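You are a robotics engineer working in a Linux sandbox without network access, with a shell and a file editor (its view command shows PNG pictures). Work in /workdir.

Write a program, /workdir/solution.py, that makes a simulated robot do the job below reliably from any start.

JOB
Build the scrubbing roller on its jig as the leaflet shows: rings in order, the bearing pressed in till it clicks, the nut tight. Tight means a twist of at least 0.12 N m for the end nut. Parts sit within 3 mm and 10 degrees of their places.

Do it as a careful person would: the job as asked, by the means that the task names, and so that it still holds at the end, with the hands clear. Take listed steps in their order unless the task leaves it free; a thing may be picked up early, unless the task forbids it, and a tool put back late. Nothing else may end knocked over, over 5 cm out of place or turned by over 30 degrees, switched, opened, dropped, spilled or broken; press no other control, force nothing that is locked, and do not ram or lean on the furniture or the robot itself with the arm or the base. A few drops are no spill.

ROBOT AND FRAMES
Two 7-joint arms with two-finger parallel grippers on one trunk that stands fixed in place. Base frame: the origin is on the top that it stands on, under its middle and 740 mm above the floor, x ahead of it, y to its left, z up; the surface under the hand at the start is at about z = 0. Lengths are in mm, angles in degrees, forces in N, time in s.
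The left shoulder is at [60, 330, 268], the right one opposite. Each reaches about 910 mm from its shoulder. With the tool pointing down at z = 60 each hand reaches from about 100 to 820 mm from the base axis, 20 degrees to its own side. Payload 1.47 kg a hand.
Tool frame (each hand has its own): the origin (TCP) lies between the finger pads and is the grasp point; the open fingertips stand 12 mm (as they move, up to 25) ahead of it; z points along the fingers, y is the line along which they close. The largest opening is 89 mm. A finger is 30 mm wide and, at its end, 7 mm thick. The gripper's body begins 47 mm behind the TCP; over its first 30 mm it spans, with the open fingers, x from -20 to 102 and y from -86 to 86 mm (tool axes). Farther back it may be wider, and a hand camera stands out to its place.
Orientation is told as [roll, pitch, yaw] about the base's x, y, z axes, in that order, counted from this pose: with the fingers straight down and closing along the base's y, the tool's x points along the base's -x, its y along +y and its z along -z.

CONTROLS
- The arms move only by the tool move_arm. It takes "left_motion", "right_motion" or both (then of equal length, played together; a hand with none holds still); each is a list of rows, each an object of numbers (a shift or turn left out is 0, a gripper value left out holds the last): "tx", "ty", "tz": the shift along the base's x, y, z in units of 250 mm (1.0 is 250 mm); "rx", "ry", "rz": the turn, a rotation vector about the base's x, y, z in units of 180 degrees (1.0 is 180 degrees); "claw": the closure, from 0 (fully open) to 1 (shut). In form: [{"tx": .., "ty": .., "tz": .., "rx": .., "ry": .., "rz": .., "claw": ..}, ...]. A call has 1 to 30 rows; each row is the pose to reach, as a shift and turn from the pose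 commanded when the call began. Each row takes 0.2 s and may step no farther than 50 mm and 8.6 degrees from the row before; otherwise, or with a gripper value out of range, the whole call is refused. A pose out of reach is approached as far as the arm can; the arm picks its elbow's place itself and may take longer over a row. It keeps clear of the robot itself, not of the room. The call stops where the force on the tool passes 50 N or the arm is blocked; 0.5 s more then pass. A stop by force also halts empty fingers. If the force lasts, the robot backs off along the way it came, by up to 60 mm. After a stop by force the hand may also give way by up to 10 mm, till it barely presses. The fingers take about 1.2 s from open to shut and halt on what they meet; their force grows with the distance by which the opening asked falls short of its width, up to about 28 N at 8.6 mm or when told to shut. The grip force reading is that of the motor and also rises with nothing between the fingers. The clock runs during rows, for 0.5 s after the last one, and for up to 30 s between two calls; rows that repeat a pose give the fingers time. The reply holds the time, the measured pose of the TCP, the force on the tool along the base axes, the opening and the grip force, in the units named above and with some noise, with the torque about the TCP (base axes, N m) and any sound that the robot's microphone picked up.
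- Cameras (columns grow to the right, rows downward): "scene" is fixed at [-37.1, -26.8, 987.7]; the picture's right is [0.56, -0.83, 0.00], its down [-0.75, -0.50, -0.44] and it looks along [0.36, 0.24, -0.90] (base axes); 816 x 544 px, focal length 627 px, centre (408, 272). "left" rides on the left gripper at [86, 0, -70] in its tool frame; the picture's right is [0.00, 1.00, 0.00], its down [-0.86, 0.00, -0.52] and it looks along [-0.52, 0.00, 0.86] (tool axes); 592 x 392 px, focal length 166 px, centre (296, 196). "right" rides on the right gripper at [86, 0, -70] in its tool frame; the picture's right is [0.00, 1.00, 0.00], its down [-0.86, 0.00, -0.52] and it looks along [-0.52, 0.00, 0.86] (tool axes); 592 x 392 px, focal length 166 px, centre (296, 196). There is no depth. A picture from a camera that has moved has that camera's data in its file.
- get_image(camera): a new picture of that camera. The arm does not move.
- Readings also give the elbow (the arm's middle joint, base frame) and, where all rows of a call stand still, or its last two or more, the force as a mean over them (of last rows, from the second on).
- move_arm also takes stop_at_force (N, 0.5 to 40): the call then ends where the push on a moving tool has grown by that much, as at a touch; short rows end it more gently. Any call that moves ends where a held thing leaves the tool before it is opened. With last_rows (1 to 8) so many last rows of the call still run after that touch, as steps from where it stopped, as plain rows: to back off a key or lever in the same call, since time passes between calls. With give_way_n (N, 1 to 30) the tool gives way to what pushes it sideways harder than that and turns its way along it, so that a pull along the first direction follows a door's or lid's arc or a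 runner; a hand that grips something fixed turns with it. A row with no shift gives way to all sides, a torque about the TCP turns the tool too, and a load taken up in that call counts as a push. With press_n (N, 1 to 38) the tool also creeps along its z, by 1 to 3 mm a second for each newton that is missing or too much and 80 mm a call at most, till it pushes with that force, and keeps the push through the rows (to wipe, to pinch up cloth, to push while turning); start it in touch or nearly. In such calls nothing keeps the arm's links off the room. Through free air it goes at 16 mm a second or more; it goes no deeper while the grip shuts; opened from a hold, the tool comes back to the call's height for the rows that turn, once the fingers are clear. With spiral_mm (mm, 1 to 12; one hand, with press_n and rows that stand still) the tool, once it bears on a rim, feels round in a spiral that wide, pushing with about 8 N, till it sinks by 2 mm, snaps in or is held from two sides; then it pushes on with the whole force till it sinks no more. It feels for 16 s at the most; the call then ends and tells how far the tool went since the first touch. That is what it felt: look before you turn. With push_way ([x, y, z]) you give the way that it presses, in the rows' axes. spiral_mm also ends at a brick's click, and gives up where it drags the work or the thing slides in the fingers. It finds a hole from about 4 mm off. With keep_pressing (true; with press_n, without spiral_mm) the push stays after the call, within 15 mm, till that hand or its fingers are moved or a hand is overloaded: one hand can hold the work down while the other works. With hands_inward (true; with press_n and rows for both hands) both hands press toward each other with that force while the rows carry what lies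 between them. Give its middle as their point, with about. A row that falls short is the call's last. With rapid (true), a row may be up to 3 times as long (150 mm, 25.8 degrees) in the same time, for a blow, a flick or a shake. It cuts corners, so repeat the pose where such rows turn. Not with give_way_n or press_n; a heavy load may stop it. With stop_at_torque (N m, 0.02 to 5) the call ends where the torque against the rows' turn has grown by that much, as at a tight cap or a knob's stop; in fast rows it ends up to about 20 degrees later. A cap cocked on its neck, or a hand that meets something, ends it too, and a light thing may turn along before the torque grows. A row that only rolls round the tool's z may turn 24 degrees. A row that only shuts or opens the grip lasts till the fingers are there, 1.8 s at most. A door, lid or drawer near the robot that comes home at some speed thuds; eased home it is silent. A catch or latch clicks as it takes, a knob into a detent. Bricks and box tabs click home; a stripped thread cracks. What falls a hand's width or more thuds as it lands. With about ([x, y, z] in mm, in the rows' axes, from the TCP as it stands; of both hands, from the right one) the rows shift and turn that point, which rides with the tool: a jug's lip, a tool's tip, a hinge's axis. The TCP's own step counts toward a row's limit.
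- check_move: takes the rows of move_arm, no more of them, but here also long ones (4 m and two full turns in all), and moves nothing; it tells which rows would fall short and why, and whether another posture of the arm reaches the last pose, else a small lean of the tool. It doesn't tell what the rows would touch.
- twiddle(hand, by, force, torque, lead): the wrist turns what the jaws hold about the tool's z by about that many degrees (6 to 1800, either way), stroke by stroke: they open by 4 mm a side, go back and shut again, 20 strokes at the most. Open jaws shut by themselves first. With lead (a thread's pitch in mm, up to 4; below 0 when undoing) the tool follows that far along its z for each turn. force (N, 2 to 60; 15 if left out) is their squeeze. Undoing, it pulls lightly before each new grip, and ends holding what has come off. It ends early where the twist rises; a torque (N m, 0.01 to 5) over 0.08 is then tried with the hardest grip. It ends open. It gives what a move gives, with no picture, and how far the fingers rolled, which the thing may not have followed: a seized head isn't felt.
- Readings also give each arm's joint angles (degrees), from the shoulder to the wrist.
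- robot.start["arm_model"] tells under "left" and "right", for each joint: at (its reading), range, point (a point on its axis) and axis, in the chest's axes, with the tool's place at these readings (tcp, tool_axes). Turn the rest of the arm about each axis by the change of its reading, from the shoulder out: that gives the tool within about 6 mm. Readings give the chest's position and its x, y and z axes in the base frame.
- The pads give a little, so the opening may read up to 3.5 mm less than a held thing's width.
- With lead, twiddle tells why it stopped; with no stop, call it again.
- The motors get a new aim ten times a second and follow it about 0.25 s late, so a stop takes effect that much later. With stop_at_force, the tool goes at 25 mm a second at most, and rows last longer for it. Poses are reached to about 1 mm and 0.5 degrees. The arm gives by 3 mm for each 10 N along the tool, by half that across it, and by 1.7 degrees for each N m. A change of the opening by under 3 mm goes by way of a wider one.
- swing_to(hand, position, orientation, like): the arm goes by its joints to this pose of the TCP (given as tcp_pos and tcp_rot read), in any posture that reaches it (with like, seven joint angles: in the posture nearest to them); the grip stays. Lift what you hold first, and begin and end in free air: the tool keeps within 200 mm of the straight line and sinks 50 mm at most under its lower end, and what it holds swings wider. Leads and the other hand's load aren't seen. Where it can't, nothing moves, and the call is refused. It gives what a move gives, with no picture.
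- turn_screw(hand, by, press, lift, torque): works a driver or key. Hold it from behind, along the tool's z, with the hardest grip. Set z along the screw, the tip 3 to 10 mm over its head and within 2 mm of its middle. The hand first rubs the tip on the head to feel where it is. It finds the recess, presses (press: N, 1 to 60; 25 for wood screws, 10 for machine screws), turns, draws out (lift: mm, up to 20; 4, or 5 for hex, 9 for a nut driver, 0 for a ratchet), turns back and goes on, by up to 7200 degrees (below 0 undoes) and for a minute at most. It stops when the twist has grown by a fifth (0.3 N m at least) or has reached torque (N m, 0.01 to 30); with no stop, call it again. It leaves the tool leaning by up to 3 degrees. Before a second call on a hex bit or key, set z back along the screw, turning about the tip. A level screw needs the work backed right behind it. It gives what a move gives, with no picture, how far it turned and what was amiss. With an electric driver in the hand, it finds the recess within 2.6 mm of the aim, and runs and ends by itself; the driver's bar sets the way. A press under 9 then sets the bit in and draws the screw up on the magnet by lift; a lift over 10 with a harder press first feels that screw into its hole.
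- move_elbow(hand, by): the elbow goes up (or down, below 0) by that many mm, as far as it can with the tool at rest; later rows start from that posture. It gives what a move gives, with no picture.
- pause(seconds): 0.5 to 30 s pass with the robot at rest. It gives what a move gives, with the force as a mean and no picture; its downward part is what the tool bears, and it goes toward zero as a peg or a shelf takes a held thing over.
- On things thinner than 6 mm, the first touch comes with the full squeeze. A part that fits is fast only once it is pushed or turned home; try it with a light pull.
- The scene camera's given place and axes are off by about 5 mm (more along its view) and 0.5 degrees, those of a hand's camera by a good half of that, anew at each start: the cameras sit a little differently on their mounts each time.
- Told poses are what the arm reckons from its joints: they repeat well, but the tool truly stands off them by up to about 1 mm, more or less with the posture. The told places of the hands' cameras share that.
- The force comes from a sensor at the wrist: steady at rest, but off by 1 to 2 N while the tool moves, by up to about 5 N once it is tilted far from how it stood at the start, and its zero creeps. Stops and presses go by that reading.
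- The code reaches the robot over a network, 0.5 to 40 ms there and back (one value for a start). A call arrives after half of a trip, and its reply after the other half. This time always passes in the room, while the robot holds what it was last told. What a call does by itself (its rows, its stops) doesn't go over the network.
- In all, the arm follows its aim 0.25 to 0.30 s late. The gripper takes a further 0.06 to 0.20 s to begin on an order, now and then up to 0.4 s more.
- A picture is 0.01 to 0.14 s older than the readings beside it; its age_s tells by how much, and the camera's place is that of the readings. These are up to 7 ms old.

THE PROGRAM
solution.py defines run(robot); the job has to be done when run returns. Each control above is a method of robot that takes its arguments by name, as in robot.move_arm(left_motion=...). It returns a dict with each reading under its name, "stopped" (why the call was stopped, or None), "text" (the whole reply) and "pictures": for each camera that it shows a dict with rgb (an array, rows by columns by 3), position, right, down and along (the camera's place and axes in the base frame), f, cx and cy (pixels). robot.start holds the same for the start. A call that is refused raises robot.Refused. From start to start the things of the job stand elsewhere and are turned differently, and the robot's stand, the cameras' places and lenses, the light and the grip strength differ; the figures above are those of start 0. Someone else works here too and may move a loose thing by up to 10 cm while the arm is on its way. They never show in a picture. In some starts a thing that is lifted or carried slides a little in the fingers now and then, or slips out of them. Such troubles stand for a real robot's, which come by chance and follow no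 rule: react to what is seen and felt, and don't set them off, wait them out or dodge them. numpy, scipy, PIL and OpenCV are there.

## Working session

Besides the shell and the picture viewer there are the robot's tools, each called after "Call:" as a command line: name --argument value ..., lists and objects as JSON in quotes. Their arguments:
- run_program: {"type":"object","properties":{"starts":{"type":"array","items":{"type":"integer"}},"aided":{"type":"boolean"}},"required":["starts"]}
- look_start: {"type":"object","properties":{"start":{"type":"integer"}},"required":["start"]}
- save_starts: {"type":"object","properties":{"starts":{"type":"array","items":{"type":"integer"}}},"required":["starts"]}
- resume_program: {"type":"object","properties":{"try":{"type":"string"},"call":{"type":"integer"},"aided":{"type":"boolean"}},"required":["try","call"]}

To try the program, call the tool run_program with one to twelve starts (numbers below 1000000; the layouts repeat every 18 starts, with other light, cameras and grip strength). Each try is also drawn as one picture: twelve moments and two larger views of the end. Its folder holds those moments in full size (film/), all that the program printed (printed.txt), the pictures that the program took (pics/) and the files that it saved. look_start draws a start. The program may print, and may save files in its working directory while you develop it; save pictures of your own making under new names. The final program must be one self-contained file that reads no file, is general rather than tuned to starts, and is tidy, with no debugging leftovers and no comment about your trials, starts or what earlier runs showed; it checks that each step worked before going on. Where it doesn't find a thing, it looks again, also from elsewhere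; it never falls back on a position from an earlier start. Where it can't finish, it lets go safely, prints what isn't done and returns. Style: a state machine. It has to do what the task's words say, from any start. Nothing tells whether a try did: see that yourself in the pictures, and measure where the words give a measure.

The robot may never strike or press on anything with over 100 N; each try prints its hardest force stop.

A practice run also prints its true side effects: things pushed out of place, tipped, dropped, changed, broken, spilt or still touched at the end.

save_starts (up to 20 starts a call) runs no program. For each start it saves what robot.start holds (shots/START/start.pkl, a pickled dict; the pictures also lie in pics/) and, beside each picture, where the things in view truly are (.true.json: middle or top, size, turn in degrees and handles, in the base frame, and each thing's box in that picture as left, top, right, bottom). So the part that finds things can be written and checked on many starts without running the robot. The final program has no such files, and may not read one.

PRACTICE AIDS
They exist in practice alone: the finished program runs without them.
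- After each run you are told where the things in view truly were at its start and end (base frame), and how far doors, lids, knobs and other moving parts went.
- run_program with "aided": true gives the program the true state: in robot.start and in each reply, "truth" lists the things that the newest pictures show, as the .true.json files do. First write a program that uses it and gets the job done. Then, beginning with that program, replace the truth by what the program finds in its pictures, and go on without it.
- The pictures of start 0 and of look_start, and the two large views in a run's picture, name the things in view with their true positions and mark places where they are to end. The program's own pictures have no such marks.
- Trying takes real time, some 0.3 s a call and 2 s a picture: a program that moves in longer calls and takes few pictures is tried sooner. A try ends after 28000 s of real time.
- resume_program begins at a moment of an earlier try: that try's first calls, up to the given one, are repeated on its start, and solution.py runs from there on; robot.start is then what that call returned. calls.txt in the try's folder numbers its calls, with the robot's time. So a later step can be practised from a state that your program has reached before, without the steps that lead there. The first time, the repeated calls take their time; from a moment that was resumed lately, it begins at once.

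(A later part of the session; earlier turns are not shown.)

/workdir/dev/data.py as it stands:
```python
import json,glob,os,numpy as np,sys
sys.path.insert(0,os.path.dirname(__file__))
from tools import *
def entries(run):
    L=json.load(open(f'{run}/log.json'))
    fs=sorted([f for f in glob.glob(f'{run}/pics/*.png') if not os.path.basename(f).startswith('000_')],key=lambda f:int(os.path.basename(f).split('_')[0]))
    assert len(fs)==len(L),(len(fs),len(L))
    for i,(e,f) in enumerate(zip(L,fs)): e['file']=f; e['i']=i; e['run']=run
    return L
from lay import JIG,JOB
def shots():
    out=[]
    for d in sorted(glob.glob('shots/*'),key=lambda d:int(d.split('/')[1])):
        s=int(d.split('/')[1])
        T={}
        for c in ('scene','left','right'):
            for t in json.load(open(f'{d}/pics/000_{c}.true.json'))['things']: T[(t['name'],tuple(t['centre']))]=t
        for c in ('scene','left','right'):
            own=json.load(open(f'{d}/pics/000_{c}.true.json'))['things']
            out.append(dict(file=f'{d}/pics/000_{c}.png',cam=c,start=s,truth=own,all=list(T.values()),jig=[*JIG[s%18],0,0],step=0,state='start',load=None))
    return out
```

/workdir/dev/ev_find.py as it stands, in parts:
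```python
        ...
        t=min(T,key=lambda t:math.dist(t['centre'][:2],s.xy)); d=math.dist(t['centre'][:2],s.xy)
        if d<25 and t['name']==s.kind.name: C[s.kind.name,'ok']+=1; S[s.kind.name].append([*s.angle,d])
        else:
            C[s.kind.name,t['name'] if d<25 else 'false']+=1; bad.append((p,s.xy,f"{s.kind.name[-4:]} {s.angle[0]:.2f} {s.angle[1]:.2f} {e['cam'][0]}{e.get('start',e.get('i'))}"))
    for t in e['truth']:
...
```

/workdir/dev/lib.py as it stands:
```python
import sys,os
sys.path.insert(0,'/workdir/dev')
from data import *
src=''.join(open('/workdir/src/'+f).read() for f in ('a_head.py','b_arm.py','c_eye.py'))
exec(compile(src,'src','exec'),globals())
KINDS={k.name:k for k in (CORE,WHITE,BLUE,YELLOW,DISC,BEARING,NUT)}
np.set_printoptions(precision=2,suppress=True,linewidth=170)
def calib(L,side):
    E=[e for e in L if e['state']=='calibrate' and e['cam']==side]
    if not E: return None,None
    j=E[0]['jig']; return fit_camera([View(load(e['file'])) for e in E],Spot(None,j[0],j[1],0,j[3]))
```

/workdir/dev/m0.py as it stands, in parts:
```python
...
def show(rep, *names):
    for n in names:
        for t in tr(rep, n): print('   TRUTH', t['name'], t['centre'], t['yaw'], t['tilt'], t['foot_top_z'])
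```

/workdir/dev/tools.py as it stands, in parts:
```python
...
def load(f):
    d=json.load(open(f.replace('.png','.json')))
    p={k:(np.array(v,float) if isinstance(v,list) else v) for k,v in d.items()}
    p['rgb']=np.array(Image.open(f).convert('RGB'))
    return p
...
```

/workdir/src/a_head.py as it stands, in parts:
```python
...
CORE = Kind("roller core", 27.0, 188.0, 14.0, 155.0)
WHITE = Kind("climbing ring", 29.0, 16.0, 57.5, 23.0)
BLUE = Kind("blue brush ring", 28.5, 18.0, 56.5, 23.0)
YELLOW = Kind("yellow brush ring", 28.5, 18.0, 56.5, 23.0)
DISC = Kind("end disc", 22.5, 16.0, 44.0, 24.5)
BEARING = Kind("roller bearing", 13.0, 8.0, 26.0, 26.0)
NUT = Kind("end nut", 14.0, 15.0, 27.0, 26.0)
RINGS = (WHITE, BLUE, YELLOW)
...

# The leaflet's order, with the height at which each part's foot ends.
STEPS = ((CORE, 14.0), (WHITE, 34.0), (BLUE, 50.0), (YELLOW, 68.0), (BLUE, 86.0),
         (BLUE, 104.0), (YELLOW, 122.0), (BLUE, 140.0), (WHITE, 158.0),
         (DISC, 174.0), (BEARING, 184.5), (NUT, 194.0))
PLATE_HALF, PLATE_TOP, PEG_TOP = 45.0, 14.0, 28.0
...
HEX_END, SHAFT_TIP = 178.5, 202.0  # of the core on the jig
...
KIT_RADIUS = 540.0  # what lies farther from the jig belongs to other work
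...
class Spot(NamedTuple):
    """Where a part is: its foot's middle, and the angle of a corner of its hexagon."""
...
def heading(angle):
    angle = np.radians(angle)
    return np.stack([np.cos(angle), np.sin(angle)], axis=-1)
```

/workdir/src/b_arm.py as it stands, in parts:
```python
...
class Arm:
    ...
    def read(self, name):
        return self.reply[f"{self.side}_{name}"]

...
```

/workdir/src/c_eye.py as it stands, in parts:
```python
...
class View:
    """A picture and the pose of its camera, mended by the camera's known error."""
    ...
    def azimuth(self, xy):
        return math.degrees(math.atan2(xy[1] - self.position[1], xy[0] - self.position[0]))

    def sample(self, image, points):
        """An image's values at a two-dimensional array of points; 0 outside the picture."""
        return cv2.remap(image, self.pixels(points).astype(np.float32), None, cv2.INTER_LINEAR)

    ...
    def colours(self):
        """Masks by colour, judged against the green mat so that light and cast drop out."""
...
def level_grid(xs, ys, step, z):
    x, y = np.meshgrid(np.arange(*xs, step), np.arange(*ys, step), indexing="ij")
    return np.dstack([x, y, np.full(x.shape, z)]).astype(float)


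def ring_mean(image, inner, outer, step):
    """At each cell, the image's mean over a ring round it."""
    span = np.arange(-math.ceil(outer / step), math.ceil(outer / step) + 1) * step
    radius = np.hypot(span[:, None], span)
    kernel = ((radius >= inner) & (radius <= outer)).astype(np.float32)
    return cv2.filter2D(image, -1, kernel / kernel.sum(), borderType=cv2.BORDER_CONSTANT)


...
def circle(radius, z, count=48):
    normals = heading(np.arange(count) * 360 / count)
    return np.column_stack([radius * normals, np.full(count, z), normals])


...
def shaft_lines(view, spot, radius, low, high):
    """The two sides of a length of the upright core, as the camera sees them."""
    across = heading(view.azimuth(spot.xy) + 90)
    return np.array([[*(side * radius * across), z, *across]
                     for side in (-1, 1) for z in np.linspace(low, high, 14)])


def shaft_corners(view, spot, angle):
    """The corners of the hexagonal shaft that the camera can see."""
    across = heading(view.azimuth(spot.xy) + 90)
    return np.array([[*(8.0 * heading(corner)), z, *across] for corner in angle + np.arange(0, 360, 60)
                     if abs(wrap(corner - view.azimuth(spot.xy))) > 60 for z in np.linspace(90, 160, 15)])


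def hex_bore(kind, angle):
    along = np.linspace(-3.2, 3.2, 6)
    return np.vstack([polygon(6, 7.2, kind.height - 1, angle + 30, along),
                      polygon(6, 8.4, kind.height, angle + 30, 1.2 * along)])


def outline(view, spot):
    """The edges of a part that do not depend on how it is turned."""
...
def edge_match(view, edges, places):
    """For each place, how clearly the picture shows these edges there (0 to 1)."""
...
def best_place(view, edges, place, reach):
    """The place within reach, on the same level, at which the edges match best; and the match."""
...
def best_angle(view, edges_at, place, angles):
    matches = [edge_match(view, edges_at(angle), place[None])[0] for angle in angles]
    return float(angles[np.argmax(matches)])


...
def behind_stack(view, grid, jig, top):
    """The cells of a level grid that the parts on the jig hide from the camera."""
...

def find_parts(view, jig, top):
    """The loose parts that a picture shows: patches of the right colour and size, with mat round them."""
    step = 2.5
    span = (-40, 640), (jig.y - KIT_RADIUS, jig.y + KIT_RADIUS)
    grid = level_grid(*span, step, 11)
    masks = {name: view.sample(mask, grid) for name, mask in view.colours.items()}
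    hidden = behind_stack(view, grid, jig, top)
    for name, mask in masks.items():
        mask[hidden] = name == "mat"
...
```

View /workdir/runs/008_start7/film.png

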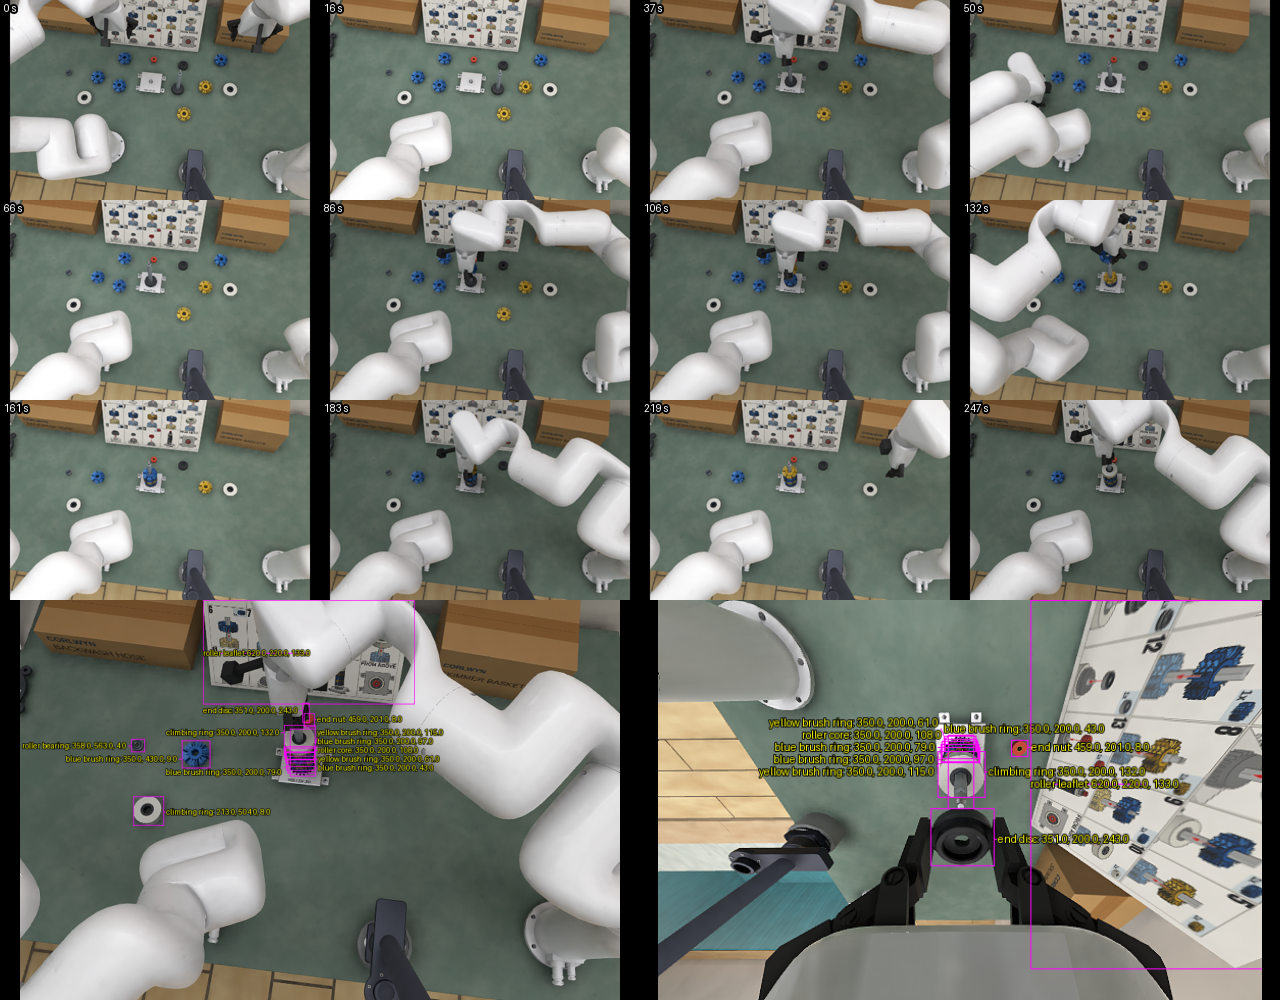

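```bash
cd /workdir; python - <<'E'
s=open('src/c_eye.py').read()
a=s.index('def find_parts'); 
new='''def part_scores(view, jig, top):
    """A level grid, and for each kind how well colour and size at each cell fit it, with mat all round."""
    step = 2.5
    span = (-40, 640), (jig.y - KIT_RADIUS, jig.y + KIT_RADIUS)
    grid = level_grid(*span, step, 11)
    masks = {name: view.sample(mask, grid) for name, mask in view.colours.items()}
    hidden = behind_stack(view, grid, jig, top)
    for name, mask in masks.items():
        mask[hidden] = name == "mat"
    from_jig = np.linalg.norm(grid[..., :2] - jig.xy, axis=2)
    masks["clear"] = np.maximum(masks["mat"], from_jig < 68)

    def share(name, inner, outer, low=0.0, high=1.0):
        return np.clip((ring_mean(masks[name], inner, outer, step) - low) / (high - low), 0, 1)

    shaft = np.mean([view.sample(view.colours["grey"], level_grid(*span, step, z))
                     for z in range(60, 170, 25)], axis=0)
    shaft = cv2.dilate(shaft, np.ones((3, 3)))
    free = share("clear", 36, 46, 0.1, 0.7)
    scores = {
        BLUE: share("blue", 9, 26) * free,
        YELLOW: share("yellow", 9, 26) * free,
        WHITE: share("white", 17, 26) * share("dark", 0, 11, 0, 0.7) * free,
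        NUT: share("red", 6, 12, 0, 0.8) * share("clear", 20, 30, 0.1, 0.6),
        BEARING: share("grey", 5, 12) * share("mat", 17, 26, 0.3, 0.85),
        DISC: share("dark", 7, 20) * share("clear", 26, 33, 0.2, 0.85) * (1 - 0.25 * shaft),
        CORE: share("dark", 10, 26) * share("clear", 33, 43, 0.3, 0.75) * (0.3 + 0.7 * shaft) * (top <= PLATE_TOP),
    }
    in_range = ((np.linalg.norm(grid[..., :2] - view.position[:2], axis=2) < 1.25 * view.position[2])
                & (from_jig > 40) & (from_jig < KIT_RADIUS) & (np.linalg.norm(grid[..., :2], axis=2) > 70))
    return grid, {kind: score * in_range for kind, score in scores.items()}


def find_parts(view, jig, top):
    """The loose parts that a picture shows: patches of the right colour and size that have the right edges."""
    grid, scores = part_scores(view, jig, top)
    found = []
    for kind, score in scores.items():
        least_score, least_match = LEAST_LIKENESS[kind]
        while score.max() > least_score:
            spot = Spot(kind, *grid[np.unravel_index(score.argmax(), score.shape)][:2])
            _, match = best_place(view, outline(view, spot), np.array(spot[1:4]), 7)
            if match > least_match:
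                found.append((score.max() + match, spot))
            score[np.linalg.norm(grid[..., :2] - spot.xy, axis=2) < kind.radius + 12] = 0
    spots = []
    for _, spot in sorted(found, key=lambda item: -item[0]):
        if all(math.dist(spot.xy, other.xy) > max(spot.kind.radius, other.kind.radius) + 8 for other in spots):
            spots.append(spot)
    return spots


def shows_bare_mat(view, spot):
    points = np.array(spot[1:4]) + circle(0.6 * spot.kind.radius, spot.kind.height % CORE.height)[:, :3]
    return view.sample(view.colours["mat"], points[None]).mean() > 0.9


def measure_part(view, spot, reach):
    """The exact place and angle of a part near a spot, from a close picture; None if it is not there."""
    place, match = best_place(view, outline(view, spot), np.array(spot[1:4], float), reach)
    if match < (0.25 if spot.kind is CORE else 0.33):
        return None
    spot = Spot(spot.kind, *place)
    angles = np.arange(0, 60, 1.0)
    if spot.kind in RINGS:
        return spot._replace(angle=best_angle(view, lambda a: hex_bore(spot.kind, a), place, angles))
    if spot.kind is CORE:
        place, _ = best_place(view, shaft_lines(view, spot, 7.6, 90, 160), place, 0)
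        return spot._replace(angle=best_angle(view, lambda a: shaft_corners(view, spot, a), place, angles))
    return spot


# ---- what is on the jig

def tip_edges(view, spot):
    """The edges of the core's upper end: the thread and the journal under it."""
    return np.vstack([circle(3.6, CORE.height), shaft_lines(view, spot, 4.0, 180, 187),
                      shaft_lines(view, spot, 5.0, 168, 178)])


def find_tip(view, peg):
    """Where the tip of the core on the jig is, on its level; the peg's place if it does not show."""
    place, match = best_place(view, tip_edges(view, peg), np.array([*peg.xy, PLATE_TOP]), 2)
    return place[:2] if match > 0.3 else peg.xy


def brush_match(view, kind, places):
    """For each place, how well the ragged far outline of a brush ring there shows in its colour."""
    mask = view.colours["blue" if kind is BLUE else "yellow"]
    far = heading(view.azimuth(places[0]) + np.r_[-75:-14:4, 15:76:4])

    def cover(radii):
        points = np.array([[*(radius * way), kind.height] for radius in radii for way in far])
        return view.sample(mask, places[:, None] + points).mean(axis=1)

    return cover(np.arange(21.0, 28.0)) - cover(np.arange(29.0, 36.0))


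def jig_matches(view, kind, peg, seat):
    spot = Spot(kind, *peg.xy)
    edges = tip_edges(view, spot) if kind is CORE else outline(view, spot)
    heights = np.arange(seat - 24, seat + 20 if kind is CORE else SHAFT_TIP + 4, 0.5)
    across = np.append(heading(view.azimuth(peg.xy) + 90), 0)
    axis = np.array([[*peg.xy, z] for z in heights])
    matches = np.max([edge_match(view, edges, axis + shift * across) for shift in np.arange(-2, 2.1, 0.5)], axis=0)
    if kind in (BLUE, YELLOW):
        matches = 0.7 * matches + 0.5 * brush_match(view, kind, axis)
    return heights, matches


def height_on_jig(view, kind, peg, seat):
    """The height of the foot of such a part on the jig's axis, at its seat or above; None if there is none."""
    heights, matches = jig_matches(view, kind, peg, seat)
    foot = heights[matches.argmax()]
    return foot if matches.max() > 0.33 and foot > seat - 9 else None
'''
open('src/c_eye.py','w').write(s[:a]+new)
h=open('src/a_head.py').read()
h=h.replace('''# The leaflet's order''','''# The least likeness by colour and by edges at which a patch in a far picture counts as a part.
LEAST_LIKENESS = {CORE: (0.5, 0.25), WHITE: (0.5, 0.25), BLUE: (0.5, 0.15), YELLOW: (0.5, 0.25),
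                  DISC: (0.5, 0.29), BEARING: (0.86, 0.22), NUT: (0.5, 0.2)}

# The leaflet's order''')
open('src/a_head.py','w').write(h)
E
sed -i 's/S\[s.kind.name\].append(\[\*s.angle,d\])/S[s.kind.name].append([0,0,d])/; s/ {s.angle\[0\]:.2f} {s.angle\[1\]:.2f}//' dev/ev_find.py
cat > dev/ev_height.py <<'E'
import sys,collections; sys.path.insert(0,'dev')
from lib import *
for run in sys.argv[1:]:
    L=entries(run); cal={s:calib(L,s) for s in ('left','right')}
    for e in L:
        if e['state'] not in('check','inspect') or e['cam']=='scene': continue
        err,peg=cal[e['cam']]; v=View(load(e['file']),err); out=''
        for st in (e['step'],e['step']+1):
            if st>11: continue
            kind,seat=STEPS[st]; H,M=jig_matches(v,kind,peg,seat); i=M.argmax()
            m2=M[np.abs(H-H[i])>7].max(); m3=M[H>seat-9].max()
            out+=f"  {kind.name[:8]:8s} d {H[i]-seat:6.1f} m {M[i]:.2f} 2nd {m2:.2f} above {m3:.2f} |"
        print(run[5:],e['step'],e['state'],e['cam'][0],round(e['tcp'][2]),out)
E
python dev/ev_height.py runs/016_start0; python dev/ev_find.py shots runs/016_start0 | cut -c1-700; ls runs/016_start3 | head
```

```text
016_start0 0 check r 258   roller c d    0.0 m 0.35 2nd 0.27 above 0.35 |  climbing d   14.0 m 0.23 2nd 0.21 above 0.23 |
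016_start0 1 check l 159   climbing d    1.0 m 0.45 2nd 0.28 above 0.45 |  blue bru d   97.5 m 0.26 2nd 0.25 above 0.26 |
016_start0 2 check r 160   blue bru d   -3.0 m 0.47 2nd 0.34 above 0.47 |  yellow b d  -18.5 m 0.19 2nd 0.14 above 0.14 |
016_start0 3 check l 159   yellow b d   -3.0 m 0.50 2nd 0.37 above 0.50 |  blue bru d  -19.5 m 0.21 2nd 0.14 above 0.14 |
016_start0 4 check l 159   blue bru d   -3.0 m 0.47 2nd 0.29 above 0.47 |  blue bru d  -21.0 m 0.46 2nd 0.18 above 0.14 |
016_start0 5 check r 159   blue bru d   -1.0 m 0.52 2nd 0.30 above 0.52 |  yellow b d  -18.0 m 0.22 2nd 0.21 above 0.21 |
016_start0 6 check r 159   yellow b d    0.0 m 0.51 2nd 0.26 above 0.51 |  blue bru d  -17.5 m 0.24 2nd 0.17 above 0.17 |
016_start0 7 check r 164   blue bru d    0.0 m 0.46 2nd 0.25 above 0.46 |  climbing d  -16.5 m 0.20 2nd 0.14 above 0.14 |
016_start0 8 check r 182   climbing d    0.5 m 0.33 2nd 0.16 above 0.33 |  end disc d  -15.5 m 0.24 2nd 0.13 above 0.13 |
016_start0 9 check l 199   end disc d    0.5 m 0.44 2nd 0.25 above 0.44 |  roller b d    2.0 m 0.29 2nd 0.24 above 0.29 |
016_start0 10 check l 249   roller b d    1.0 m 0.61 2nd 0.36 above 0.61 |  end nut  d  -17.0 m 0.44 2nd 0.31 above 0.31 |
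016_start0 11 check l 223   end nut  d    1.5 m 0.52 2nd 0.22 above 0.52 |
152 0.3127303484239076
('blue brush ring', 'false') 2; ('blue brush ring', 'miss') 15; ('blue brush ring', 'ok') 386; ('climbing ring', 'miss') 3; ('climbing ring', 'ok') 178; ('end disc', 'miss') 1; ('end disc', 'ok') 124; ('end disc', 'roller core') 3; ('end nut', 'miss') 3; ('end nut', 'ok') 119; ('roller bearing', 'false') 4; ('roller bearing', 'ok') 104; ('roller core', 'false') 30; ('roller core', 'miss') 1; ('roller core', 'ok') 97; ('yellow brush ring', 'false') 1; ('yellow brush ring', 'miss') 4; ('yellow brush ring', 'ok') 197; 
climbing ring [0. 0. 0. 0.] [0. 0. 0. 0.] [ 5.52 13.92]
yellow brush ring [0. 0. 0. 0.] [0. 0. 0. 0.] [ 4.3  14.97]
end nut [0. 0. 0. 0.] [0. 0. 0. 0.] [ 5.7  13.87]
blue brush ring [0. 0. 0. 0.] [0. 0. 0. 0.] [ 4.53 14.97]
end disc [0. 0. 0. 0.] [0. 0. 0. 0.] [ 4.5  14.84]
roller bearing [0. 0. 0. 0.] [0. 0. 0. 0.] [ 4.57 13.33]
roller core [0. 0. 0. 0.] [0. 0. 0. 0.] [ 4.72 13.52]
calls.txt
film
film.png
pics
printed.txt
solution.py
```

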